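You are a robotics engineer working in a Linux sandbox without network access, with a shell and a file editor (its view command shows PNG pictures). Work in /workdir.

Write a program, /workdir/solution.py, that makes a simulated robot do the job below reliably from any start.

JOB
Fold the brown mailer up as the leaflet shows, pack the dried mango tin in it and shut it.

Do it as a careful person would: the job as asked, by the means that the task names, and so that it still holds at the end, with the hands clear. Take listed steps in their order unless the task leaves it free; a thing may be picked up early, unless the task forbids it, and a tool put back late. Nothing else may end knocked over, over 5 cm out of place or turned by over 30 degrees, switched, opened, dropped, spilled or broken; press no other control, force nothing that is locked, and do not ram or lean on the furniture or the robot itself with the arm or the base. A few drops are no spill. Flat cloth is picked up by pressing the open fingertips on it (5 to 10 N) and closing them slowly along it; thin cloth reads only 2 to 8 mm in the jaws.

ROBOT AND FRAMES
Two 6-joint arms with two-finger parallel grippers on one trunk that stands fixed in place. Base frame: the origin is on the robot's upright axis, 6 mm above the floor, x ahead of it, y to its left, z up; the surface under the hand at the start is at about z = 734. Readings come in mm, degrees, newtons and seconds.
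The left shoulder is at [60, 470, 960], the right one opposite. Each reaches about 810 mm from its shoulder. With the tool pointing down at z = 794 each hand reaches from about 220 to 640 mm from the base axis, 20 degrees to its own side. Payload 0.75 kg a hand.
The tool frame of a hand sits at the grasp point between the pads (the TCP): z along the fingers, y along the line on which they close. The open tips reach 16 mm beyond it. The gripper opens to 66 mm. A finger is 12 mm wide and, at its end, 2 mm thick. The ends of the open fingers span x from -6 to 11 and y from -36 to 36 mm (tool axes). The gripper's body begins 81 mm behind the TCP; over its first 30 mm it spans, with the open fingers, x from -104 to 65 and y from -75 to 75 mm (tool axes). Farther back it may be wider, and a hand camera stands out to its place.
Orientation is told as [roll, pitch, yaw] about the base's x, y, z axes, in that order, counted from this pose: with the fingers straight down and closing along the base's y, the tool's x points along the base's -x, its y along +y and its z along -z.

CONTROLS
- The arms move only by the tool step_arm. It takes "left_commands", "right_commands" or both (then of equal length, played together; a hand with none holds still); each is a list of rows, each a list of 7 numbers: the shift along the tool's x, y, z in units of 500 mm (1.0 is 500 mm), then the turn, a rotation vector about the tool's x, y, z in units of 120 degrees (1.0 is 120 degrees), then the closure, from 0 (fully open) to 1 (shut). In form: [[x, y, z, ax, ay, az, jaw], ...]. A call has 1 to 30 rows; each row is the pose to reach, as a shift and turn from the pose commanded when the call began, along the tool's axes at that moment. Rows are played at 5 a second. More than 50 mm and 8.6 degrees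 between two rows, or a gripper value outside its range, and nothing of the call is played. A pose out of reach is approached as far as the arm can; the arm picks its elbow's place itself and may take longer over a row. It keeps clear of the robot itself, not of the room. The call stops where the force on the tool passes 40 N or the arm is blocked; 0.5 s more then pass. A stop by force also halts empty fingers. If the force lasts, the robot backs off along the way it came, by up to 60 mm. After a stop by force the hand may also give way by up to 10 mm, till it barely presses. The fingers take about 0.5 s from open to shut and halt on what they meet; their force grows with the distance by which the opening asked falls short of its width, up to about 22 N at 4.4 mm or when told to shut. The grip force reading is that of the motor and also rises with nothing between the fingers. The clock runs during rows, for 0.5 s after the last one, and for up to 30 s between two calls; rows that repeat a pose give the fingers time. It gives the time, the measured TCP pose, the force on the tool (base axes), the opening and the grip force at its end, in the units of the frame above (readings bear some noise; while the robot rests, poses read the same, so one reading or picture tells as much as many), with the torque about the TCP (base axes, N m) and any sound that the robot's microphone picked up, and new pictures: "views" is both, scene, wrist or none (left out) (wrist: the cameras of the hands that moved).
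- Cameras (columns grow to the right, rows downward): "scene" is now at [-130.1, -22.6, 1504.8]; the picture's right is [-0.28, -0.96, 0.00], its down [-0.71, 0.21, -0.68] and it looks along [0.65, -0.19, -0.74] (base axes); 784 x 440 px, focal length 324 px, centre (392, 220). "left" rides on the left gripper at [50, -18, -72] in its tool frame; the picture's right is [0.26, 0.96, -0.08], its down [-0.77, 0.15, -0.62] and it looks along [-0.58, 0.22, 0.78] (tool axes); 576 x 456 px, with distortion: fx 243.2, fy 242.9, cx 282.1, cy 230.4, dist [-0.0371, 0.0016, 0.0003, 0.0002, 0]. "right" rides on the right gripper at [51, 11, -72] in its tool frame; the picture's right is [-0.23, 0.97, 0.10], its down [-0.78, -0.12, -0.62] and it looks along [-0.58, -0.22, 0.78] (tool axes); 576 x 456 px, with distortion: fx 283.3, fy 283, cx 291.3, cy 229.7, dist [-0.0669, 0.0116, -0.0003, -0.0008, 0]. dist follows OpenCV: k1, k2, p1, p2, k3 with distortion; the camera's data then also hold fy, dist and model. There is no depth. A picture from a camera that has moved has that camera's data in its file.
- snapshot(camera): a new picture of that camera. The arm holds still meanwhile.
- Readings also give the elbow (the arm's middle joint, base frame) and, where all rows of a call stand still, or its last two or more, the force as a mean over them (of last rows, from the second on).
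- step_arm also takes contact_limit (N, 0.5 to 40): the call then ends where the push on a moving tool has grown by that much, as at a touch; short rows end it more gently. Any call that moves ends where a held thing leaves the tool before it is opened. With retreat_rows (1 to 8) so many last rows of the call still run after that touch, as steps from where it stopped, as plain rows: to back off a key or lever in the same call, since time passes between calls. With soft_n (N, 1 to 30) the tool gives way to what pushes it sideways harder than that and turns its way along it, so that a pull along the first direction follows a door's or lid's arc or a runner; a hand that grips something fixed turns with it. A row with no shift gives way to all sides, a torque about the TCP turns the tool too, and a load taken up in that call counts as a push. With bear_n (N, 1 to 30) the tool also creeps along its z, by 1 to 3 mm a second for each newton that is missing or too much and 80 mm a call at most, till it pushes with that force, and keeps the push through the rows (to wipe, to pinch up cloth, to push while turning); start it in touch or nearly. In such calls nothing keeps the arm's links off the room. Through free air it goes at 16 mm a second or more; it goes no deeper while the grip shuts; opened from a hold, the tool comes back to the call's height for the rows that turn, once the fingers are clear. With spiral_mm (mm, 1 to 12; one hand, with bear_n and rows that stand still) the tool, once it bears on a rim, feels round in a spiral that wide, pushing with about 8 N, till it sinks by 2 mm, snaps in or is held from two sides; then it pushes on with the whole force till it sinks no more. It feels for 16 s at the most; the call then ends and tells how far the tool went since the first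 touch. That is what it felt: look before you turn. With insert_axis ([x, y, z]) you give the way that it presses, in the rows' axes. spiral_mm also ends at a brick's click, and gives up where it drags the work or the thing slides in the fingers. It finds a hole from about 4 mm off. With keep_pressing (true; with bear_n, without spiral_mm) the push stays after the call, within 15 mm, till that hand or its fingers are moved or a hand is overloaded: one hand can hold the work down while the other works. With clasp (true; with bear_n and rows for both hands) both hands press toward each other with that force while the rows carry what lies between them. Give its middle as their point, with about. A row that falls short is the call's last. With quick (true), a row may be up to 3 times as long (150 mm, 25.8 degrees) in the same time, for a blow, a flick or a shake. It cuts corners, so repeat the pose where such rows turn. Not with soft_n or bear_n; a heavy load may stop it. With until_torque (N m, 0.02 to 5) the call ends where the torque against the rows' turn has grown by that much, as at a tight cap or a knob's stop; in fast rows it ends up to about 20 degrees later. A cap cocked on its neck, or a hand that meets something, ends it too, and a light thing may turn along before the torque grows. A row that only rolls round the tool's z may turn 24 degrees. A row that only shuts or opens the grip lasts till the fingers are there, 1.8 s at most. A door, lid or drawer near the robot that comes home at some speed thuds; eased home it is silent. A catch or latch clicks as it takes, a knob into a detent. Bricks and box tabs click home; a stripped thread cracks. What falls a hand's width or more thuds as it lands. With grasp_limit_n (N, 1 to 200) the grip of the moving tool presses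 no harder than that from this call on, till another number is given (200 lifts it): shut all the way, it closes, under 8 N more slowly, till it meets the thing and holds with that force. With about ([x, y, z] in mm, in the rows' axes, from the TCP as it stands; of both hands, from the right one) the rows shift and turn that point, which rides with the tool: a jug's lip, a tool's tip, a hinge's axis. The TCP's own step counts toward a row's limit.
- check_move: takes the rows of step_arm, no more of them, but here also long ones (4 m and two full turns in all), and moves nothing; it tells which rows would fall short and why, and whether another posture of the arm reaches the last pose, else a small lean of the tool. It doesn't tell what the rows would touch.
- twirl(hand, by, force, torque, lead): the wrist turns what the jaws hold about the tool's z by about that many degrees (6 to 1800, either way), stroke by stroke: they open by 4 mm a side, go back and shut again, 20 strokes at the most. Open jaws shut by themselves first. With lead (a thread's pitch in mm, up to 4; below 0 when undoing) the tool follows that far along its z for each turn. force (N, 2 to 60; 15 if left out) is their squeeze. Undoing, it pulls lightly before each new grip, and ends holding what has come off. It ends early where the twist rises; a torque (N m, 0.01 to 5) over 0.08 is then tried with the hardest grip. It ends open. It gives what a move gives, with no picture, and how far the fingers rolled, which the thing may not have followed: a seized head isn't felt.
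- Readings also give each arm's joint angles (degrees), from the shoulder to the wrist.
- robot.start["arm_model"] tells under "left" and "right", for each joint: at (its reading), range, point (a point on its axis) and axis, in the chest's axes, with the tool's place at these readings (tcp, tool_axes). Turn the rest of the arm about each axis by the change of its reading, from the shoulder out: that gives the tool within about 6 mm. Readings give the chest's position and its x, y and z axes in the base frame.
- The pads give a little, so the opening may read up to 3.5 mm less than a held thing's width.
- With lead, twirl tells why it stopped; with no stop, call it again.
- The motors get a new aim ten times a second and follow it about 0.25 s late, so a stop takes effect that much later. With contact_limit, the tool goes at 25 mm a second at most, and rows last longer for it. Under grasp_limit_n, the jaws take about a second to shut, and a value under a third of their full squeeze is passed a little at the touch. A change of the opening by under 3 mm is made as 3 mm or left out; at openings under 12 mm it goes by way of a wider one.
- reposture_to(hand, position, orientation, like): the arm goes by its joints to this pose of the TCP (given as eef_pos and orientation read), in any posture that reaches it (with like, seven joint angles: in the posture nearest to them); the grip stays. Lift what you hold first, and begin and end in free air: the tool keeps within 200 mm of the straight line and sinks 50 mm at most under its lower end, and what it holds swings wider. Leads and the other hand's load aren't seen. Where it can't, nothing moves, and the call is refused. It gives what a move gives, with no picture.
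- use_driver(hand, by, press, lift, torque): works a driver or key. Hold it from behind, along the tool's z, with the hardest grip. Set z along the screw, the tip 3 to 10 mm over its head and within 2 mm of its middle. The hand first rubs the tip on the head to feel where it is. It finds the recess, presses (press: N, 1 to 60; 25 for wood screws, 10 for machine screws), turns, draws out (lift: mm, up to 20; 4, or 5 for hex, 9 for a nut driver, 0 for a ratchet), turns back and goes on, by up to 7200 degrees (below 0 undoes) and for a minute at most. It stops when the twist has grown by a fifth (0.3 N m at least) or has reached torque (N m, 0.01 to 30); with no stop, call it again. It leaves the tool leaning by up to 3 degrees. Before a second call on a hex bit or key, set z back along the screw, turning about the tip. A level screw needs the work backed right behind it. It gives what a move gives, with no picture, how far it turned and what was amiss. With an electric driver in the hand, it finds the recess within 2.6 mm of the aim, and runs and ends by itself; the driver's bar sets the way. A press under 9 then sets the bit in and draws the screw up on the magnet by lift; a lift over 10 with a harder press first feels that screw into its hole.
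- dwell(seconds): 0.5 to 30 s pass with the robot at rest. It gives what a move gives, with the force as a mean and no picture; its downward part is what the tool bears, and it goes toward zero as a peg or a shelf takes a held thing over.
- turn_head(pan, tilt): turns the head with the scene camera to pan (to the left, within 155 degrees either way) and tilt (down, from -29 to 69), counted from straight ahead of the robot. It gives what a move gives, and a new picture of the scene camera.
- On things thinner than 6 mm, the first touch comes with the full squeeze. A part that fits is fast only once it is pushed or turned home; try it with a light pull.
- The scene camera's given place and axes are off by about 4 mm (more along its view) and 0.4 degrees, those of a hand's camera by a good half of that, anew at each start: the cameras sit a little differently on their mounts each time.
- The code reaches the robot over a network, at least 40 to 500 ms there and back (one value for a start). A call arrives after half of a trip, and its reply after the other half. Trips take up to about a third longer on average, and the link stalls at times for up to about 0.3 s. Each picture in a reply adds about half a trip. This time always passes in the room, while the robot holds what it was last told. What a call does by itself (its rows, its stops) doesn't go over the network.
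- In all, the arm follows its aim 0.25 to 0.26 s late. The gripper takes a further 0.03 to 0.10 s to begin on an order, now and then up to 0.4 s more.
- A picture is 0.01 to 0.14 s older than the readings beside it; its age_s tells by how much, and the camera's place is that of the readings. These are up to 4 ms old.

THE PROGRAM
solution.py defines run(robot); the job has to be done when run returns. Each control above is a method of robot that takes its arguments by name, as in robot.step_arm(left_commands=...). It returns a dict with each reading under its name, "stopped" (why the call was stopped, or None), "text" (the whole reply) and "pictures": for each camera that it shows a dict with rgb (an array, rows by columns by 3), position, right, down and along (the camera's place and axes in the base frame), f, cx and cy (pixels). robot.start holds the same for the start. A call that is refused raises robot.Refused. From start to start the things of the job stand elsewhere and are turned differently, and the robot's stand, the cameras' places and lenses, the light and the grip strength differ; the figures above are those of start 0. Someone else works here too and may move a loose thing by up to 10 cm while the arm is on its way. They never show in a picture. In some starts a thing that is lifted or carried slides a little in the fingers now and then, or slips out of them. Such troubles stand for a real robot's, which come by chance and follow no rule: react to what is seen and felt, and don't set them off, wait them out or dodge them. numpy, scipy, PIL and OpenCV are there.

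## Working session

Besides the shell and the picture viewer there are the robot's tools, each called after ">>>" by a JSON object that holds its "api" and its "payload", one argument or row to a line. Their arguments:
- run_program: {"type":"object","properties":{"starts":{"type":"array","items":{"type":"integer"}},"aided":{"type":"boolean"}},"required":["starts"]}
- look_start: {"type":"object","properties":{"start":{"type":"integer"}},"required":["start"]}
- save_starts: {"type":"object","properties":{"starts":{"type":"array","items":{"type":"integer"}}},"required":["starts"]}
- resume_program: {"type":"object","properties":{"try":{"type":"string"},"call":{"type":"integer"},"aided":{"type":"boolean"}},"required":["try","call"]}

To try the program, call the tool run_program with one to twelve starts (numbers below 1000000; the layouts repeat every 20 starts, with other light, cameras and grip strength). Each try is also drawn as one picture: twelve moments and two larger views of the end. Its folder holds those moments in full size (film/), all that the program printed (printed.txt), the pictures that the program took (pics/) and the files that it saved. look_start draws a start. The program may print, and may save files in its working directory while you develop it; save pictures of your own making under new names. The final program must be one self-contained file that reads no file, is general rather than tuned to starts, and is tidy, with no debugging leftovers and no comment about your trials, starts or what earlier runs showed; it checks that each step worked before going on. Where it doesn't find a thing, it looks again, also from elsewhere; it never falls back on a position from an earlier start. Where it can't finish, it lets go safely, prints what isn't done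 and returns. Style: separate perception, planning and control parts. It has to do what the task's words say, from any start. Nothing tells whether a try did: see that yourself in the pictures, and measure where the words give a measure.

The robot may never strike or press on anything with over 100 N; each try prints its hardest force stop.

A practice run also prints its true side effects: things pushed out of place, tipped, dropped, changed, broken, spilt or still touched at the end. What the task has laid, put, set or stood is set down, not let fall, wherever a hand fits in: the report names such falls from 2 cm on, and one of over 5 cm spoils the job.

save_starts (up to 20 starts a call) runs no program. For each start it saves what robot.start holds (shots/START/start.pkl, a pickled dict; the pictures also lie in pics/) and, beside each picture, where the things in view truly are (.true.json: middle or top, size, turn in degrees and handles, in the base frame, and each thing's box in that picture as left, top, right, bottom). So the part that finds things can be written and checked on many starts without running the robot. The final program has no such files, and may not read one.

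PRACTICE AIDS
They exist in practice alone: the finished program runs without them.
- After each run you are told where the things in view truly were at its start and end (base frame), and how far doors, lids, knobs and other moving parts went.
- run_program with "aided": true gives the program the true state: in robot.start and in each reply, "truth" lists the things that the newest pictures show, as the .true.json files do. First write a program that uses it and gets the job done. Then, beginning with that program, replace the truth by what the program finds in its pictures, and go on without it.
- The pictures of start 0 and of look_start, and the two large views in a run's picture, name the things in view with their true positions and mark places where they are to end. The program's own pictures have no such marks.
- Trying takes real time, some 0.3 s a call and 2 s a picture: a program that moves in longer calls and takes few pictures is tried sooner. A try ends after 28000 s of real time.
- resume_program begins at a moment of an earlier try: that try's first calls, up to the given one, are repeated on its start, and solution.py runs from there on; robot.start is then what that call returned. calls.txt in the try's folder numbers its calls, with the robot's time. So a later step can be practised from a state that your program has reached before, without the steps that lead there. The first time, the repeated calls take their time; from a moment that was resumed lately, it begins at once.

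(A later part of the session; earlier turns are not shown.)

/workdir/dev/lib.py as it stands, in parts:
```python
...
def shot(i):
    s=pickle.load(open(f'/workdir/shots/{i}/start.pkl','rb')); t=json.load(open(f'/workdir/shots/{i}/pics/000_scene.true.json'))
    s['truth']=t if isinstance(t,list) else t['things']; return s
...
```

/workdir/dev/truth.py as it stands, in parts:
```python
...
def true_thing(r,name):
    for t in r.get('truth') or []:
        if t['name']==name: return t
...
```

```bash
cd /workdir; cat src/45_find.py; cat dev/mk.sh dev/harness.py dev/truth.py dev/lib.py dev/last.sh
```

```text
# ======================================================================================
# Perception: finding things from scratch
# ======================================================================================
CELL = 5
MAP_X, MAP_Y = np.arange(50, 1100, CELL), np.arange(-750, 800, CELL)
TIN = np.array([120, 56, 34.])
LEAFLET = np.array([[(0, -210, -50), (195, 210, 130)], [(45, -210, 130), (150, 210, 270)]], float)
FINGER_EDGES = np.array([[(-13.6, 2.3, -25), (-4.85, 0, 0)], [(-4.85, 0, 0), (4.85, 0, 0)],
                         [(4.85, 2.5, 0), (9.9, 13.3, -25)]])


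def grown(mask, radius):
    return cv2.dilate(np.uint8(mask), cv2.getStructuringElement(cv2.MORPH_ELLIPSE, (2 * radius + 1,) * 2)) > 0


def map_points(height):
    return grid(MAP_X, MAP_Y, [height]).reshape(len(MAP_X), len(MAP_Y), 3)


def from_above(view, height):
    """The picture's log colours on the map of the table, and which cells it shows."""
    points = map_points(height)
    return sample(view.logs, view.project(points)), view.sees(points.reshape(-1, 3)).reshape(points.shape[:2])


def find_fingers(view, belief, reply):
    """Learn where the camera sits on its hand from the outline of the open fingers."""
    hand, shares = view.name, np.linspace(.15, .85, 8)[:, None]
    edges = FINGER_EDGES + Y * reply[hand + '_width'] / 2
    edges = np.vstack([edges, edges * [1, -1, 1]])
    local = (edges[:, :1] + (edges[:, 1:] - edges[:, :1]) * shares).reshape(-1, 3)
    R = tool_axes(reply[hand + '_orientation'])
    points = reply[hand + '_eef_pos'] + (local + TIP) @ R.T
    view.correct(np.zeros(6))
    along = view.project(points + .01 * np.repeat(edges[:, 1] - edges[:, 0], 8, 0) @ R.T) - view.project(points)
    normals = unit(along)[:, ::-1] * [1, -1] * np.sign(local[:, 1:2])
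    shift = np.zeros(3)
    for step, blur in ((2, 2.), (.5, 1.), (.15, 1.)):
        trials = shift + grid(*[np.arange(-4, 5) * step] * 3)
        rise = dot(sample(slopes(view.lightness, blur), view.project(points - (trials @ R.T)[:, None])), normals)
        scores = np.tanh(rise * 5 * blur).mean(1) - .002 * dot(trials, trials) / 2.5 ** 2
        shift = trials[scores.argmax()]
    if scores.max() > .3:
        H = np.zeros((3, len(belief.x)))
        H[:, belief.part[hand, 'mount']] = R.T @ view.matrix[:3, belief.part[hand, 'mount']]
        belief.absorb(H, np.eye(3) / .5 ** 2, (shift - H @ belief.x) / .5 ** 2)
    return scores.max() > .3


def redder_than_table(view, height, margin):
    """A map that is 1 where the picture is clearly redder than the table, -1 on the table, 0 if unknown."""
    logs, seen = from_above(view, height)
    seen &= logs[..., 1] < max(view.logs[..., 1].max() - .05, np.median(logs[seen, 1]) + .1)
    redness = logs[..., 0] - logs[..., 1]
    ahead = seen & (norm(map_points(0) - [420, 0, 0], axis=-1) < 350)
    return np.clip((redness - np.percentile(redness[ahead], 25)) / margin - 1, -1, 1) * seen


def match_shape(scores, yaws, template):
    """The x, y and yaw at which a template, a function of points in its own frame, best fits a map."""
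    window, best = grid(*[np.arange(-60, 61) * CELL] * 2, [0]).reshape(121, 121, 3), (-np.inf,)
    for yaw in yaws:
        fits = cv2.matchTemplate(np.float32(np.pad(scores, 60)), np.float32(template(window @ about(Z, yaw))),
                                 cv2.TM_CCORR)
        row, column = np.unravel_index(fits.argmax(), fits.shape)
        best = max(best, (fits.max(), MAP_X[row], MAP_Y[column], yaw))
    return np.array(best[1:], float)


def find_blank(view, height):
    def template(points):
        shape = panel_at(points) < 255
        inner, outer = shape & grown(~shape, 5), ~shape & grown(shape, 5)
        return shape / shape.sum() + inner / inner.sum() - 2 * outer / outer.sum()

    return match_shape(redder_than_table(view, height, .08), range(-180, 180, 3), template)


def find_leaflet(view, height, table, blank, yaw):
    """The middle of the leaflet's lower edge, and the direction in which it leans back."""
    def template(points):
        back, aside = points[..., 0], abs(points[..., 1])
        sheet = (back > 0) & (aside < LEAFLET[0, 1, 1])
        return sheet * (.3 + (back < 50)) - (~sheet & (abs(back) < 50) & (aside < 270))

    scores = np.where(blank, -1, redder_than_table(view, height, .05)) * table
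    return match_shape(scores, yaw + np.arange(-24, 25, 2), template)


def on_table(place, height, points):
    """Where points of a thing lie that stands at place: x, y, yaw."""
    return points @ np.swapaxes(about(Z, place[..., 2]), -1, -2) + (place * [1, 1, 0] + Z * height)[..., None, :]


def tin_corners(place, height):
    return on_table(place, height, grid([-.5, .5], [-.5, .5], [0, 1]) * TIN)


def tin_scores(view, places, height, orange, blur):
    """How well a tin at each place fits: a fall in redness round its outline, and orange on its sides."""
    feet = np.vstack([grid(np.linspace(-48, 48, 7), [-28, 28], [0]), grid([-60, 60], np.linspace(-18, 18, 4), [0])])
    outward = np.trunc(feet / TIN * 2)
    feet, outward = on_table(places, height, feet), on_table(places * Z, 0, outward)
    facing = np.maximum(dot(unit(view.eye - feet), outward), 0)
    rim = feet + Z * TIN[2] * (facing == 0)[..., None]
    pixels = view.project(rim)
    normals = unit(view.project(rim + np.cross(Z, outward)) - pixels)[..., ::-1] * [-1, 1]
    outline = view.edge_strength(pixels, normals, np.array(True), blur, contrast=2)
    sides = sum(sample(orange, view.project(feet + Z * z)) for z in (8, 24)) / 2
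    label = sample(orange, view.project(on_table(places, height, grid([-40, 0, 40], [-12, 12], [TIN[2]]))))
    return outline.mean(1) + .3 * dot(sides, facing) / (facing.sum(1) + .5) - .6 * label.mean(1)


def orange_spots(view, height, allowed):
    """How orange each pixel is, and the places over allowed cells of the map that are most so."""
    rgb, cells = view.rgb / view.white, map_points(height + TIN[2] / 2)[allowed]
    orange = 1.5 * rgb[..., 0] - .5 * rgb[..., 1] - 1.7 * rgb[..., 2]
    pixels, spots = view.project(cells), []
    strength = sample(cv2.GaussianBlur(orange, (0, 0), 1), pixels[:, None])[:, 0] * view.inside(pixels)
    top = max(strength.max(), .15)
    while len(spots) < 3 and strength.max() > max(.05, .3 * top):
        spots.append(cells[strength.argmax()] * [1, 1, 0])
        strength[norm((cells - spots[-1])[:, :2], axis=1) < 130] = 0
    return np.clip(orange / top, 0, 1), spots


def find_tin(views, height, allowed):
    """x, y and yaw of the tin, or None."""
    oranges, spots = zip(*(orange_spots(view, height, allowed) for view in views))

    def best_near(place, step, count):
        trials = place + grid(*[np.arange(-count, count + 1) * step] * 3) * [1, 1, 1.3]
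        middle, total, weight = place * [1, 1, 0] + Z * height, np.zeros(len(trials)), .1
        for view, orange in zip(views, oranges):
            pixel = norm(middle - view.eye) / view.data['f']
            share = view.sees(tin_corners(place, height)).mean() * 3 / max(pixel, 1)
            if share:
                total += share * tin_scores(view, trials, height, orange, max(1., round(.6 * step / pixel)))
                weight += share
        return total.max() / weight, tuple(trials[total.argmax()])

    found = [best_near(np.array(best_near(spot, 9, 7)[1]), 2.5, 4) for spot in sum(spots, [])]
    score, place = best_near(np.array(max(found)[1]), .7, 4) if found else (0, None)
    return np.array(place) if score > .4 else None


def table_top(votes):
    """The turned rectangle of the map that holds the most votes, its far long side left open, and its yaw."""
    cells, best = map_points(0)[::2, ::2].reshape(-1, 3), (-np.inf,)
    for yaw in np.arange(-90, 90, 1.5):
        bins = np.int32((cells @ about(Z, yaw))[:, :2] / 10 + 150.5)
        table = np.bincount(bins @ [300, 1], votes[::2, ::2].ravel(), 300 * 300).reshape(300, 300)
        sums = np.cumsum(np.cumsum(table, 0), 1)
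        sums = sums[50:] - sums[:-50]
        totals = sums - np.minimum.accumulate(sums, 1)
        front, left = np.unravel_index(totals.argmax(), totals.shape)
        best = max(best, (totals.max(), yaw, front + 1, sums[front, :left + 1].argmin() + 1, left + 1))
    _, yaw, front, right, left = best
    bins = map_points(0) @ about(Z, yaw) / 10 + 150.5
    return (bins[..., 0] >= front) & (bins[..., 1] >= right) & (bins[..., 1] < left), yaw


class Site:
    """Where the table top is, and where the leaflet stands on it."""

    def __init__(self, views, mailer):
        height = mailer.origin[2]
        blank = panel_at(mailer.local(map_points(height))) < 255
        votes = sum(self.table_votes(view, height, blank) * (1 if view.name == 'scene' else .3) for view in views)
        near = norm(map_points(0) - [250, 0, 0], axis=-1) < 650
        table, yaw = table_top((np.where(blank, 0, votes) - .02) * near)
        self.leaflet = find_leaflet(next(view for view in views if view.name == 'scene'), height, table, blank, yaw)
        inner, outer = (cv2.distanceTransform(np.uint8(part), cv2.DIST_L2, 5) for part in (table, ~table))
        self.depth = np.clip(inner - outer, -200, 200) * CELL
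        self.free = table & near & (self.from_leaflet(map_points(0), 0) > 20) & (MAP_X[:, None] < 700)

    @staticmethod
    def table_votes(view, height, blank):
        """1 where the map has the tint of the table round the blank, -1 where not, 0 in glare or hidden."""
        logs, seen = from_above(view, height)
        logs = cv2.GaussianBlur(logs, (0, 0), 1)
        tint, ring = logs[..., ::2] - logs[..., 1:2], seen & grown(blank, 16) & ~grown(blank, 3)
        if ring.sum() < 200:
            return 0
        ring &= tint[..., 0] < np.percentile(tint[ring, 0], 60)
        unlike = norm((tint - np.median(tint[ring], 0)) / [.09, .12], axis=-1)
        light = logs[..., 1] - np.median(logs[ring, 1])
        votes = np.clip(3 - 3 * np.maximum(unlike, -light / .6), -1, 1)
        return np.where(light > .05, np.maximum(votes, 0), votes) * seen

    def inland(self, points):
        """How far points lie inside the table's edge."""
        cells = (points[..., 1::-1] - [MAP_Y[0], MAP_X[0]]) / CELL
        return sample(self.depth, cells.reshape(-1, 1, 2)).reshape(points.shape[:-1])

    def from_leaflet(self, points, height):
        return box_distance((points - np.r_[self.leaflet[:2], height]) @ about(Z, self.leaflet[2]), LEAFLET)


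#!/bin/bash
# usage: mk.sh [run call] < experiment
cd /workdir/dev; (cat ../src/*.py truth.py harness.py; if [ -n "$1" ]; then echo "RESUME=('$1',$2)"; else echo RESUME=None; fi; cat -) > ../solution.py; python3 -c "exec(open('../solution.py').read())"
# ---------------- development harness (not part of the final program)
import pickle,copy,os,sys,traceback
class Tap:
    def __init__(s,robot,n=0): s._r=robot; s.start=robot.start; s.Refused=robot.Refused; s.n=n; s.log={}; s.keep(robot.start)
    def keep(s,r): s.last=r; s.log[s.n]={**{k:v for k,v in r.items() if k not in('pictures','arm_model')},'pics':list(r.get('pictures') or [])}
    def __getattr__(s,name):
        def f(**k):
            r=getattr(s._r,name)(**k); s.n+=1; s.keep(r); s.log[s.n]['call']=(name,k)
            for l in r['text'].split('\n'):
                if any(w in l for w in('sound','heard','leant','stopped','click')): print('   !',s.n,l[:170])
            return r
        return f
TAP=None
def note(*a):
    print(f"#{TAP.n} {TAP.last['time']:.0f}s",*a,'|',true_text(TAP.last))
def run(robot):
    global TAP
    np.set_printoptions(suppress=True,precision=1,linewidth=200)
    TAP=Tap(robot,RESUME[1] if RESUME else 0)
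    try: main(TAP)
    except Exception: traceback.print_exc(file=sys.stdout)
    pickle.dump(TAP.log,open('log.pkl','wb')); print(' '*2500)
TRUE_NAME={'front wall':'front','back wall':'back','lid':'lid','tuck flap':'tuck'}
for _s,_n in((-1,'left'),(1,'right')):
    TRUE_NAME.update({f'{_n} {a}':(b,_s) for a,b in(('front ear','front ear'),('back ear','back ear'),('lid wing','wing'),('outer wall','outer'),('wall top','top'),('inner wall','inner'))})
def short(n): return n[:2] if isinstance(n,str) else {'front ear':'fe','back ear':'be'}.get(n[0],n[0][0])+'-+'[n[1]>0]
def true_thing(r,name):
    for t in r.get('truth') or []:
        if t['name']==name: return t
def true_angles(r): return {TRUE_NAME[t['name'][13:]]:t['now'] for t in r.get('truth') or [] if 'now' in t and t['name'][13:] in TRUE_NAME}
def true_pose(r):
    t=true_thing(r,'brown mailer')
    return t and np.array([*t['centre'][:2],t['centre'][2]-1.5,t['yaw']])
def true_text(r):
    t=true_thing(r,'brown mailer'); a=true_angles(r)
    return (f"[{t['centre'][0]:.0f} {t['centre'][1]:.0f} {t['centre'][2]:.0f} y{t['yaw']:.0f} t{t['tilt']:.0f}] " if t else '')+' '.join(f'{short(n)}{a[n]:.0f}' if a[n]>0 else f'{short(n)}({a[n]:.0f})' for n in PANEL if n in a and abs(a[n])>.5)
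# loads the sources for offline work
import glob,pickle,json,sys,os,time
for _f in sorted(glob.glob('/workdir/src/*.py')): exec(compile(open(_f).read(),_f,'exec'))
np.set_printoptions(suppress=True,precision=2,linewidth=200)
exec(open('/workdir/dev/truth.py').read())
def overlay(view,mailer,scale=1):
    im=np.clip(view.rgb[...,::-1]*230/view.white,0,255).astype('u1').copy(); e=Edges(view,mailer)
    im=cv2.resize(im,None,fx=scale,fy=scale,interpolation=cv2.INTER_CUBIC)
    for p,r in zip(e.pixels,e.rim): cv2.circle(im,tuple(np.round((p+.5)*scale-.5).astype(int)),1,(255,0,0) if r else (0,0,255),-1)
    return im if view.name=='scene' else im[::-1,::-1].copy()
def tile(ims,cols,out='/tmp/m.png',scale=1,names=None):
    ims=[cv2.resize(i,None,fx=scale,fy=scale,interpolation=cv2.INTER_AREA) for i in ims]
    H=max(i.shape[0] for i in ims);W=max(i.shape[1] for i in ims); M=np.zeros((-(-len(ims)//cols)*H,cols*W,3),'u1')
    for k,i in enumerate(ims):
        if names: cv2.putText(i,str(names[k]),(3,14),0,.5,(0,0,255),1)
        M[k//cols*H:k//cols*H+i.shape[0],k%cols*W:k%cols*W+i.shape[1]]=i
    cv2.imwrite(out,M)
def shot(i):
    s=pickle.load(open(f'/workdir/shots/{i}/start.pkl','rb')); t=json.load(open(f'/workdir/shots/{i}/pics/000_scene.true.json'))
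    s['truth']=t if isinstance(t,list) else t['things']; return s
def loadpic(f):
    p=json.load(open(f[:-4]+'.json')); p={k:(np.array(v) if isinstance(v,list) else v) for k,v in p.items()}
    p['rgb']=cv2.imread(f)[...,::-1].copy(); return p
def reply(run,n):
    d='/workdir/runs/'+run; r=dict(pickle.load(open(d+'/log.pkl','rb'))[n]); r['pictures']={c:loadpic(f'{d}/pics/{n:03d}_{c}.png') for c in r['pics']}; return r
#!/bin/bash
d=$(ls -d /workdir/runs/* | tail -${1:-1} | head -1); echo $d; grep -v '^ *$' $d/printed.txt | cut -c1-${2:-200}
```

```bash
cd /workdir; cat dev/survey.py; ls runs; ls start0 start0/pics; cat shots/0/pics/000_scene.true.json | head -80; nproc; free -g
```

```text
exec(open('/workdir/dev/lib.py').read())
ims=[];names=[]
R=[(a,reply(*a.split(':')[:1],int(a.split(':')[1]))) if ':' in a else (a,shot(int(a))) for a in sys.argv[1:]]
for name,s in R:
    b=Belief(); T=true_pose(s); t0=time.time()
    ok=[find_fingers(View(h,s,b),b,s) for h in HANDS]
    V=[View(n,s,b) for n in('scene','left','right')]
    x,y,yaw=find_blank(V[0],740)
    b.reset(np.arange(N_MAILER),np.r_[x,y,740,yaw,np.zeros(16)],[12,10,14,3]+[.3]*16)
    f=Fit(b,V[:1]); f.refine(); f.commit(); q0=f.quality
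    f=Fit(b,V); f.refine(); f.commit()
    st=Site(V,b.mailer); st.tin=find_tin(V,b.x[2],st.free); t=true_thing(s,'dried mango tin')
    print(name,all(ok),round(f.quality,2),None if st.tin is None else np.r_[st.tin[:2]-t['centre'][:2],wrap(st.tin[2]-t['yaw'],180)].round(1),round(time.time()-t0),end=' ; ')
    im=np.clip(sample(V[0].rgb,V[0].project(map_points(b.x[2])))[...,::-1]*240/V[0].white,0,255).astype('u1').copy()
    for m,c in((st.depth>0,(255,0,0)),(st.from_leaflet(map_points(0),0)<0,(0,0,255))): im[m&grown(~m,1)]=c
    ims.append(im[::-1,::-1].copy()); names.append(name)
tile(ims,5,names=names)
002_start1
003_start0
004_start2
005_start2
006_start5
007_start19
007_start22
007_start4
008_start5
009_start5
010_start5
011_start5
012_start5
013_start5
014_start0
015_start5
016_start5
017_start5
018_start5
019_start5
020_start5
021_start5
022_start5
023_start5
024_start5
025_start10
025_start11
025_start7
025_start8
start0:
pics

start0/pics:
000_left.json
000_left.png
000_right.json
000_right.png
000_scene.json
000_scene.png
{"time_s": 0.0, "things": [{"name": "brown mailer", "centre": [366.0, 130.0, 735.0], "size": [181.0, 113.0, 3.0], "yaw": 48.0, "tilt": 0, "foot_top_z": [734.0, 737.0], "box": [239, 266, 322, 329]}, {"name": "dried mango tin", "centre": [428.0, -286.0, 751.0], "size": [120.0, 56.0, 34.0], "yaw": -156.0, "tilt": 0, "foot_top_z": [734.0, 768.0], "box": [403, 220, 444, 258]}, {"name": "brown mailer inside", "top": [363.0, 133.0, 737.0], "size": [137.0, 86.0], "yaw": 48.0}, {"name": "brown mailer right outer wall", "centre": [444.0, 217.0, 735.0], "moves": "turns", "axis": [0.74, -0.67, 0.0], "pivot": [426.0, 197.0, 735.0], "now": -0.0, "shut_open": [90.0, 0.0], "box": [224, 259, 268, 299]}, {"name": "brown mailer right wall top", "centre": [464.0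, 240.0, 735.0], "moves": "turns", "axis": [0.74, -0.67, 0.0], "pivot": [462.0, 237.0, 735.0], "now": 0.0, "shut_open": [90.0, 0.0], "box": [223, 260, 252, 291]}, {"name": "brown mailer right back ear", "centre": [380.0, 268.0, 735.0], "handles": [[396.0, 280.0, 735.0]], "moves": "turns", "axis": [0.74, -0.67, 0.0], "pivot": [362.0, 251.0, 735.0], "now": 0.0, "shut_open": [90.0, 0.0], "box": [215, 294, 239, 316]}, {"name": "brown mailer right inner wall", "centre": [484.0, 261.0, 735.0], "handles": [[496.0, 275.0, 735.0]], "moves": "turns", "axis": [0.74, -0.67, 0.0], "pivot": [466.0, 242.0, 735.0], "now": 0.0, "shut_open": [90.0, 0.0], "box": [209, 254, 251, 290]}, {"name": "brown mailer right front ear", "centre": [501.0, 159.0, 735.0], "handles": [[511.0, 176.0, 735.0]], "moves": "turns", "axis": [0.74, -0.67, 0.0], "pivot": [486.0, 139.0, 735.0], "now": -0.0, "shut_open": [90.0, 0.0], "box": [256, 251, 280, 266]}, {"name": "brown mailer back wall", "centre": [304.0, 185.0, 735.0], "moves": "turns", "axis": [0.67, 0.74, 0.0], "pivot": [323.0, 168.0, 735.0], "now": -0.0, "shut_open": [90.0, 0.0], "box": [225, 300, 295, 348]}, {"name": "brown mailer front wall", "centre": [427.0, 75.0, 735.0], "moves": "turns", "axis": [-0.67, -0.74, 0.0], "pivot": [408.0, 92.0, 735.0], "now": 0.0, "shut_open": [90.0, 0.0], "box": [269, 253, 333, 291]}, {"name": "brown mailer right lid wing", "centre": [308.0, 314.0, 735.0], "handles": [[310.0, 335.0, 735.0]], "moves": "turns", "axis": [0.74, -0.67, 0.0], "pivot": [298.0, 298.0, 735.0], "now": 0.0, "shut_open": [90.0, 0.0], "box": [186, 319, 227, 356]}, {"name": "brown mailer lid", "centre": [243.0, 240.0, 735.0], "moves": "turns", "axis": [0.67, 0.74, 0.0], "pivot": [284.0, 203.0, 735.0], "now": -0.0, "shut_open": [90.0, 0.0], "box": [192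, 319, 279, 369]}, {"name": "brown mailer left front ear", "centre": [351.0, -8.0, 735.0], "handles": [[335.0, -20.0, 735.0]], "moves": "turns", "axis": [-0.74, 0.67, 0.0], "pivot": [369.0, 9.0, 735.0], "now": -0.0, "shut_open": [90.0, 0.0], "box": [322, 276, 345, 297]}, {"name": "brown mailer left outer wall", "centre": [287.0, 42.0, 735.0], "moves": "turns", "axis": [-0.74, 0.67, 0.0], "pivot": [305.0, 62.0, 735.0], "now": -0.0, "shut_open": [90.0, 0.0], "box": [297, 291, 340, 338]}, {"name": "brown mailer left back ear", "centre": [230.0, 101.0, 735.0], "handles": [[220.0, 84.0, 735.0]], "moves": "turns", "axis": [-0.74, 0.67, 0.0], "pivot": [245.0, 121.0, 735.0], "now": 0.0, "shut_open": [90.0, 0.0], "box": [282, 329, 312, 348]}, {"name": "brown mailer left inner wall", "centre": [247.0, -2.0, 735.0], "handles": [[235.0, -15.0, 735.0]], "moves": "turns", "axis": [-0.74, 0.67, 0.0], "pivot": [265.0, 18.0, 735.0], "now": 0.0, "shut_open": [90.0, 0.0], "box": [318, 301, 358, 338]}]}2
               total        used        free      shared  buff/cache   available
Mem:               3           0           3           0           0           3
Swap:              0           0           0
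```

View /workdir/start0/pics/000_scene.png

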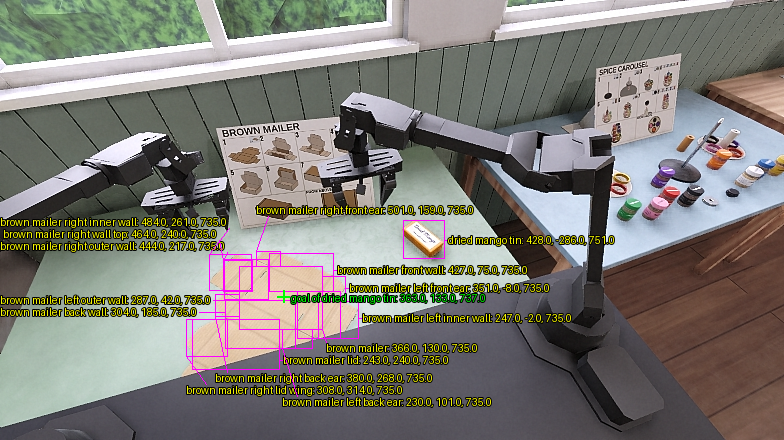

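```bash
cd /workdir; ls runs/023_start5; for r in 019 020 021 022 023; do echo == $r; grep -v '^ *$' runs/${r}_start5/printed.txt | cut -c1-170 | head -14; done; python3 - <<'E'
exec(open('/workdir/dev/lib.py').read())
for i in range(20):
    t=true_thing(shot(i),'dried mango tin'); print(i,t and (t['centre'][:2],t['yaw']),end='; ')
E
```

```text
calls.txt
film
film.png
log.pkl
printed.txt
solution.py
== 019
in 57.4 [  1.9 219.1  44. ] [9.4, 2.8, -4.5] 66.0 ([378.0, 144.0, 748.0], -20.0, 0) tf=1.0 bw=6.3 l=5.7
w20 59.5 [  0.  221.7  43.6] [-5.1, -0.9, 1.0] 20.0 ([378.0, 144.0, 748.0], -20.0, 0) tf=2.1 bw=10.0 l=8.8
w0 61.2 [ -0.2 222.6  36.8] [-9.0, -2.6, 2.1] 2.0 ([378.0, 144.0, 748.0], -20.0, 0) tf=25.7 bw=5.7 l=8.9
at [ 5.  5. 33.] 62.6 [ -0.2 222.6  36.7] [-9.1, -4.2, 1.9] 2.0 ([378.0, 144.0, 748.0], -20.0, 0) tf=25.7 bw=5.7 l=8.9
   torque [-0.18, -0.07, 0.12] lag [ 0.78  0.38 -0.1   0.53  0.36  0.06]
  open 65.1 [ -0.2 222.5  36.7] [-0.4, 0.8, -0.4] 65.6 ([378.0, 144.0, 748.0], -20.0, 0) tf=12.0 bw=3.2 l=3.3
   torque [-0.02, -0.05, 0.07] lag [ 0.78  0.38 -0.1   0.53  0.36  0.06]
  dwell 70.0 [ -0.2 222.5  36.7] [0.3, -1.2, -0.2] 65.6 ([378.0, 144.0, 748.0], -20.0, 0) tf=12.0 bw=3.2 l=3.3
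at [ 5.  5. 60.] 74.0 [  2.9 219.2  44. ] [5.6, -2.4, -3.7] 2.0 ([378.0, 145.0, 748.0], -20.0, 0) tf=53.2 bw=6.1 l=8.6
   torque [-0.4, 0.04, 0.02] lag [ 0.25  0.19 -0.51  0.85  0.3  -0.5 ]
  open 76.0 [  2.6 221.8  43.3] [7.4, -1.5, -3.3] 66.0 ([378.0, 145.0, 748.0], -20.0, 0) tf=26.9 bw=3.7 l=3.7
   torque [-0.06, 0.15, 0.02] lag [ 0.25 -0.01 -0.31  0.15 -0.2   0.2 ]
  dwell 81.0 [  2.6 221.8  43.3] [7.8, -0.1, -1.7] 66.0 ([378.0, 145.0, 748.0], -20.0, 0) tf=26.9 bw=3.7 l=3.7
at [ 5.  5. 90.] 85.1 [  3.1 210.8  44. ] [-4.0, 2.2, 1.8] 1.9 ([378.0, 145.0, 748.0], -20.0, 0) tf=90.9 l=6.1 bw=2.6
== 020
at [  1.   1. 115.] 89.8 [  0.2 209.4  22.5] [-4.9, 2.6, 2.8] 1.9 ([380.0, 152.0, 748.0], -19.0, 0) tf=117.3
  open 92.1 [  0.3 209.9  22.5] [-0.2, -0.1, 0.4] 65.9 ([375.0, 137.0, 748.0], -19.0, 0) tf=59.9
  up 93.8 [ -0.5 221.7  68.1] [0.1, 0.0, -4.3] 65.9 ([375.0, 137.0, 748.0], -19.0, 0) tf=59.9
  pinch 101.3 [  1.4 225.1  15.6] [2.5, 0.2, 1.4] 1.8 ([375.0, 135.0, 748.0], -19.0, 0) tf=59.9
fold 105.4 [  1.7 206.2  13.8] [-5.0, 3.0, 4.1] 1.9 ([377.0, 144.0, 748.0], -18.0, 0) tf=136.0 rlw=0.8 rbe=0.8 rfe=0.7 row=0.7
  open 107.7 [  5.3 216.6  26. ] [-5.0, 3.9, 18.9] 63.5 ([379.0, 138.0, 748.0], -18.0, 0) tf=70.0 rlw=0.8 rfe=0.7 rbe=0.8 row=0.6
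  up 110.0 [ -0.7 197.1  88.4] [0.5, -0.2, -3.5] 66.0 ([379.0, 130.0, 748.0], -17.0, 0) tf=70.0 rlw=0.8 row=0.4 rbe=0.8
  pinch 116.0 [ -0.  223.6  15.7] [1.5, -0.8, 5.2] 1.8 ([379.0, 131.0, 748.0], -17.0, 0) tf=70.1 rlw=0.8 rbe=0.8 row=0.4
fold 119.7 [  1.  207.6  12.9] [-4.3, 3.6, 4.1] 1.8 ([381.0, 137.0, 748.0], -16.0, 0) tf=135.9 l=0.4 rlw=0.8 rbe=0.8 row=0.6
fold 122.0 [  2.1 190.9  27.5] [-1.3, 1.8, -2.3] 9.4 ([373.0, 117.0, 748.0], -17.0, 0) tf=114.6 l=2.8 rlw=0.8 bw=1.5 rbe=0.8
fold 123.7 [  2.2 183.5  27.7] [6.3, -4.2, -3.1] 20.0 ([367.0, 96.0, 748.0], -17.0, 0) tf=78.4 l=0.7 rlw=0.8 rbe=0.8
fold145 125.2 [  1.9 178.4  26.4] [6.8, -2.7, -2.8] 20.1 ([366.0, 93.0, 748.0], -16.0, 0) tf=74.9 rlw=0.8 rbe=0.8
fold155 126.5 [ -1.5 175.5  17.3] [-2.7, 3.0, 2.9] 20.0 ([366.0, 92.0, 748.0], -16.0, 0) tf=75.4 rlw=0.8 rbe=0.8
  up 129.2 [ -0.5 161.7  50. ] [0.4, 1.0, -4.7] 20.0 ([366.0, 84.0, 756.0], -16.0, 4) tf=75.9 l=1.3 rlw=0.8 bw=1.0 rbe=0.8
== 021
  pinch 179.4 [  1.8 223.7  16.8] [2.2, 0.0, 2.2] 1.8 ([358.0, 49.0, 748.0], -14.0, 0) tf=75.5 rlw=0.7 rbe=0.7
fold 185.1 [  1.4 212.1  15.6] [-4.4, 5.7, 3.6] 1.8 ([351.0, -16.0, 748.0], -13.0, 0) tf=121.0 rlw=0.7 rbe=0.7
  dwell 216.0 [  1.3 212.2  15.5] [-3.8, 4.5, 3.6] 1.8 ([351.0, -16.0, 748.0], -13.0, 0) tf=121.0 rlw=0.7 rbe=0.7
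  open 220.7 [  1.3 226.3  18.2] [4.4, -2.3, -2.7] 46.5 ([351.0, -20.0, 748.0], -13.0, 0) tf=70.1 rlw=0.7 rbe=0.7 row=0.5
  up 222.0 [ -1.1 228.1  82.1] [-0.6, -0.3, -4.9] 39.7 ([351.0, -20.0, 748.0], -13.0, 0) tf=70.1 rlw=0.7 rbe=0.7 row=0.5
hold 229.7 [  0.2 155.3   3.2] [-2.9, -5.8, 18.7] 0.0 ([351.0, -19.0, 748.0], -13.0, 0) tf=70.1 rlw=0.7 rbe=0.7 row=0.5
fold150 234.1 [  3.7 197.7  23.7] [-3.5, 4.1, 6.3] 0.0 ([351.0, -19.0, 748.0], -13.0, 0) tf=127.4 rlw=0.7 rbe=0.7 row=0.5
  off 237.4 [ -4.  240.6  20.1] [-4.5, 0.7, 2.0] 0.0 ([351.0, -19.0, 748.0], -13.0, 0) tf=74.7 rlw=0.7 rbe=0.7 row=0.5
fold165 242.3 [  3.  192.1  18.3] [-3.9, 4.0, 6.3] 0.0 ([351.0, -19.0, 748.0], -13.0, 0) tf=141.7 rlw=0.7 rbe=0.7 row=0.5
  off 245.6 [ -0.6 238.7  24.4] [-1.2, -0.1, 1.4] 0.0 ([351.0, -19.0, 748.0], -13.0, 0) tf=79.1 rlw=0.7 rbe=0.6 row=0.5
fold180 251.1 [  3.3 186.5  11.4] [-3.7, 2.4, 7.2] 0.0 ([351.0, -19.0, 748.0], -13.0, 0) tf=157.5 rlw=0.7 rbe=0.6 row=0.5
  off 254.8 [ -4.3 240.4  21.5] [-4.3, 0.8, 2.9] 0.0 ([351.0, -19.0, 748.0], -13.0, 0) tf=86.7 rlw=0.7 rbe=0.6 row=0.5
fold185 260.4 [  2.4 185.4   7.3] [-4.5, 3.0, 7.1] 0.0 ([351.0, -19.0, 748.0], -13.0, 0) tf=165.6 rlw=0.7 rbe=0.6 row=0.5
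  off 264.1 [ -2.1 237.8  23.4] [-2.7, 0.1, 2.7] 0.0 ([351.0, -19.0, 748.0], -13.0, 0) tf=92.6 rlw=0.7 rbe=0.6 row=0.5
== 022
fold40 277.1 [  3.2 249.7  17.5] [3.5, -0.7, 3.9] 0.0 ([352.0, -19.0, 748.0], -13.0, 0) tf=22.2 row=0.5 rlw=0.7 rbe=0.6
  off 279.8 [ -1.2 206.6  28.5] [-6.0, 3.8, 0.6] 0.0 ([352.0, -19.0, 748.0], -13.0, 0) tf=52.4 row=0.5 rlw=0.7 rbe=0.6
fold0 283.1 [  1.9 249.8   2.2] [-5.3, 3.2, 20.0] 0.0 ([352.0, -19.0, 748.0], -13.0, 0) row=0.5 rlw=0.7 rbe=0.6
  off 286.6 [ -0.5 206.1  27.4] [-5.1, 4.1, 2.0] 0.0 ([352.0, -19.0, 748.0], -13.0, 0) tf=29.1 row=0.5 rlw=0.7 rbe=0.6
STOP stopped in row 13 (left hand): the force on the tool passed its limit at 44 N (the readings are from after the stop); the commanded pose is now the measured one
  pinch 293.2 [  3.5 278.3  38.5] [0.6, -1.1, 4.3] 0.0 ([352.0, -18.0, 748.0], -13.0, 0) tf=29.1 row=0.5 rbe=0.6 rlw=0.7
at [ 0. 50. 50.] 297.6 [  1.2 241.7 140.4] [-5.8, 3.4, -1.1] 0.0 ([352.0, -18.0, 748.0], -13.0, 0) row=0.5 tf=29.1 rbe=0.6
at [ 0. 10. 80.] 299.9 [  0.5 267.3  71.8] [1.9, -0.8, 2.5] 0.0 ([352.0, -18.0, 748.0], -13.0, 0) tf=29.1 row=0.5 rbe=0.6
at [ 45. -25.  60.] 302.4 [  2.6 263.3 131.5] [-1.3, -0.7, -3.6] 0.0 ([352.0, -18.0, 748.0], -13.0, 0) row=0.5 tf=29.1 rbe=0.6
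at [ 80. -55.  60.] 304.5 [  2.6 235.2 155.6] [-5.0, 2.9, -2.2] 0.0 ([352.0, -18.0, 748.0], -13.0, 0) row=0.5 rbe=0.6 tf=29.1
at [100. -85.  70.] 306.5 [  5.8 219.5 144.9] [-1.0, 0.4, 1.7] 0.0 ([352.0, -18.0, 748.0], -13.0, 0) row=0.5 rbe=0.6 tf=29.1
at [60.  0. 40.] 310.5 [  4.3 212.4 204. ] [-5.8, 5.4, -1.8] 0.0 ([352.0, -18.0, 748.0], -13.0, 0) row=0.5 rbe=0.6 rlw=0.7
  open 313.2 [  4.5 212.7 204.1] [-0.2, 0.0, 0.5] 65.7 ([352.0, -18.0, 748.0], -13.0, 0) row=0.5 rbe=0.6 rlw=0.7
  up 314.6 [  7.2 181.4 282.7] [-7.3, 6.4, -3.3] 65.7 ([352.0, -18.0, 748.0], -13.0, 0) row=0.5 rbe=0.6 rlw=0.7
== 023
  pinch 295.6 [  1.3 234.2  26.1] [6.3, -3.3, 0.3] 1.8 ([352.0, -18.0, 748.0], -13.0, 0) tf=28.6 l=2.5 bw=4.1 row=0.5 rlw=0.7 rbe=0.6
at [ 0. 50. 50.] 298.1 [ -3.  194.1 103.7] [-3.1, 2.2, -3.1] 1.9 ([350.0, -16.0, 748.0], -11.0, 0) tf=57.2 l=11.1 bw=22.0 row=0.4 rlw=0.7 rbe=0.6
at [ 0. 10. 80.] 300.3 [ -1.1 220.1  37.3] [0.8, -2.2, 3.1] 1.8 ([350.0, -16.0, 748.0], -12.0, 0) tf=75.2 l=0.8 bw=4.4 row=0.4 rlw=0.7 rbe=0.6
at [ 45. -25.  60.] 302.8 [ -4.1 209.3  94.3] [-0.3, -6.1, -8.6] 1.9 ([350.0, -15.0, 748.0], -12.0, 0) tf=40.1 l=7.5 bw=21.4 rlw=0.7 rbe=0.6
at [ 80. -55.  60.] 304.9 [ -3.2 194.3 114.7] [-5.2, 5.5, -1.7] 1.8 ([350.0, -15.0, 748.0], -12.0, 0) tf=38.8 l=11.1 bw=26.8 rlw=0.7 rbe=0.6
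at [100. -85.  70.] 306.9 [  5.5 196.2 106.3] [-5.4, 15.1, 7.5] 2.1 ([352.0, -17.0, 748.0], -13.0, 0) tf=44.5 l=13.9 bw=21.5 rlw=0.7 rbe=0.6
at [60.  0. 40.] 310.8 [ -6.7 158.  163.1] [-5.9, 2.2, -10.8] 2.0 ([349.0, -12.0, 754.0], -10.0, 6) tf=35.4 fw=5.9 bw=40.1 l=8.3 row=1.1 low=1.0 rlw=0.7 rbe=0.6
  open 312.7 [ -1.7 166.5 165.2] [-1.2, 1.2, -0.6] 65.5 ([348.0, -14.0, 748.0], -10.0, 0) fw=0.8 bw=10.6 row=1.0 low=1.0 rbe=0.6 tf=42.5 l=-1.7 rlw=0.7
  up 314.2 [ -0.1 134.2 247.3] [-5.3, 7.6, -3.7] 65.5 ([348.0, -14.0, 748.0], -10.0, 0) fw=0.8 bw=10.6 row=1.0 low=1.0 rbe=0.6 l=-1.7 rlw=0.7
0 ([428.0, -286.0], -156.0); 1 ([296.0, -53.0], -97.0); 2 ([304.0, -140.0], 36.0); 3 ([508.0, -125.0], -83.0); 4 ([306.0, -250.0], 32.0); 5 ([458.0, -100.0], -47.0); 6 ([489.0, -259.0], 120.0); 7 ([403.0, -338.0], -154.0); 8 ([391.0, -71.0], 117.0); 9 ([356.0, -139.0], 133.0); 10 ([503.0, -149.0], -138.0); 11 ([278.0, 7.0], 145.0); 12 ([364.0, -64.0], 153.0); 13 ([464.0, -266.0], 21.0); 14 ([522.0, -57.0], 14.0); 15 ([394.0, -135.0], -85.0); 16 ([521.0, -90.0], -39.0); 17 ([234.0, -58.0], -24.0); 18 ([417.0, -92.0], 171.0); 19 ([444.0, -235.0], 61.0); 
```

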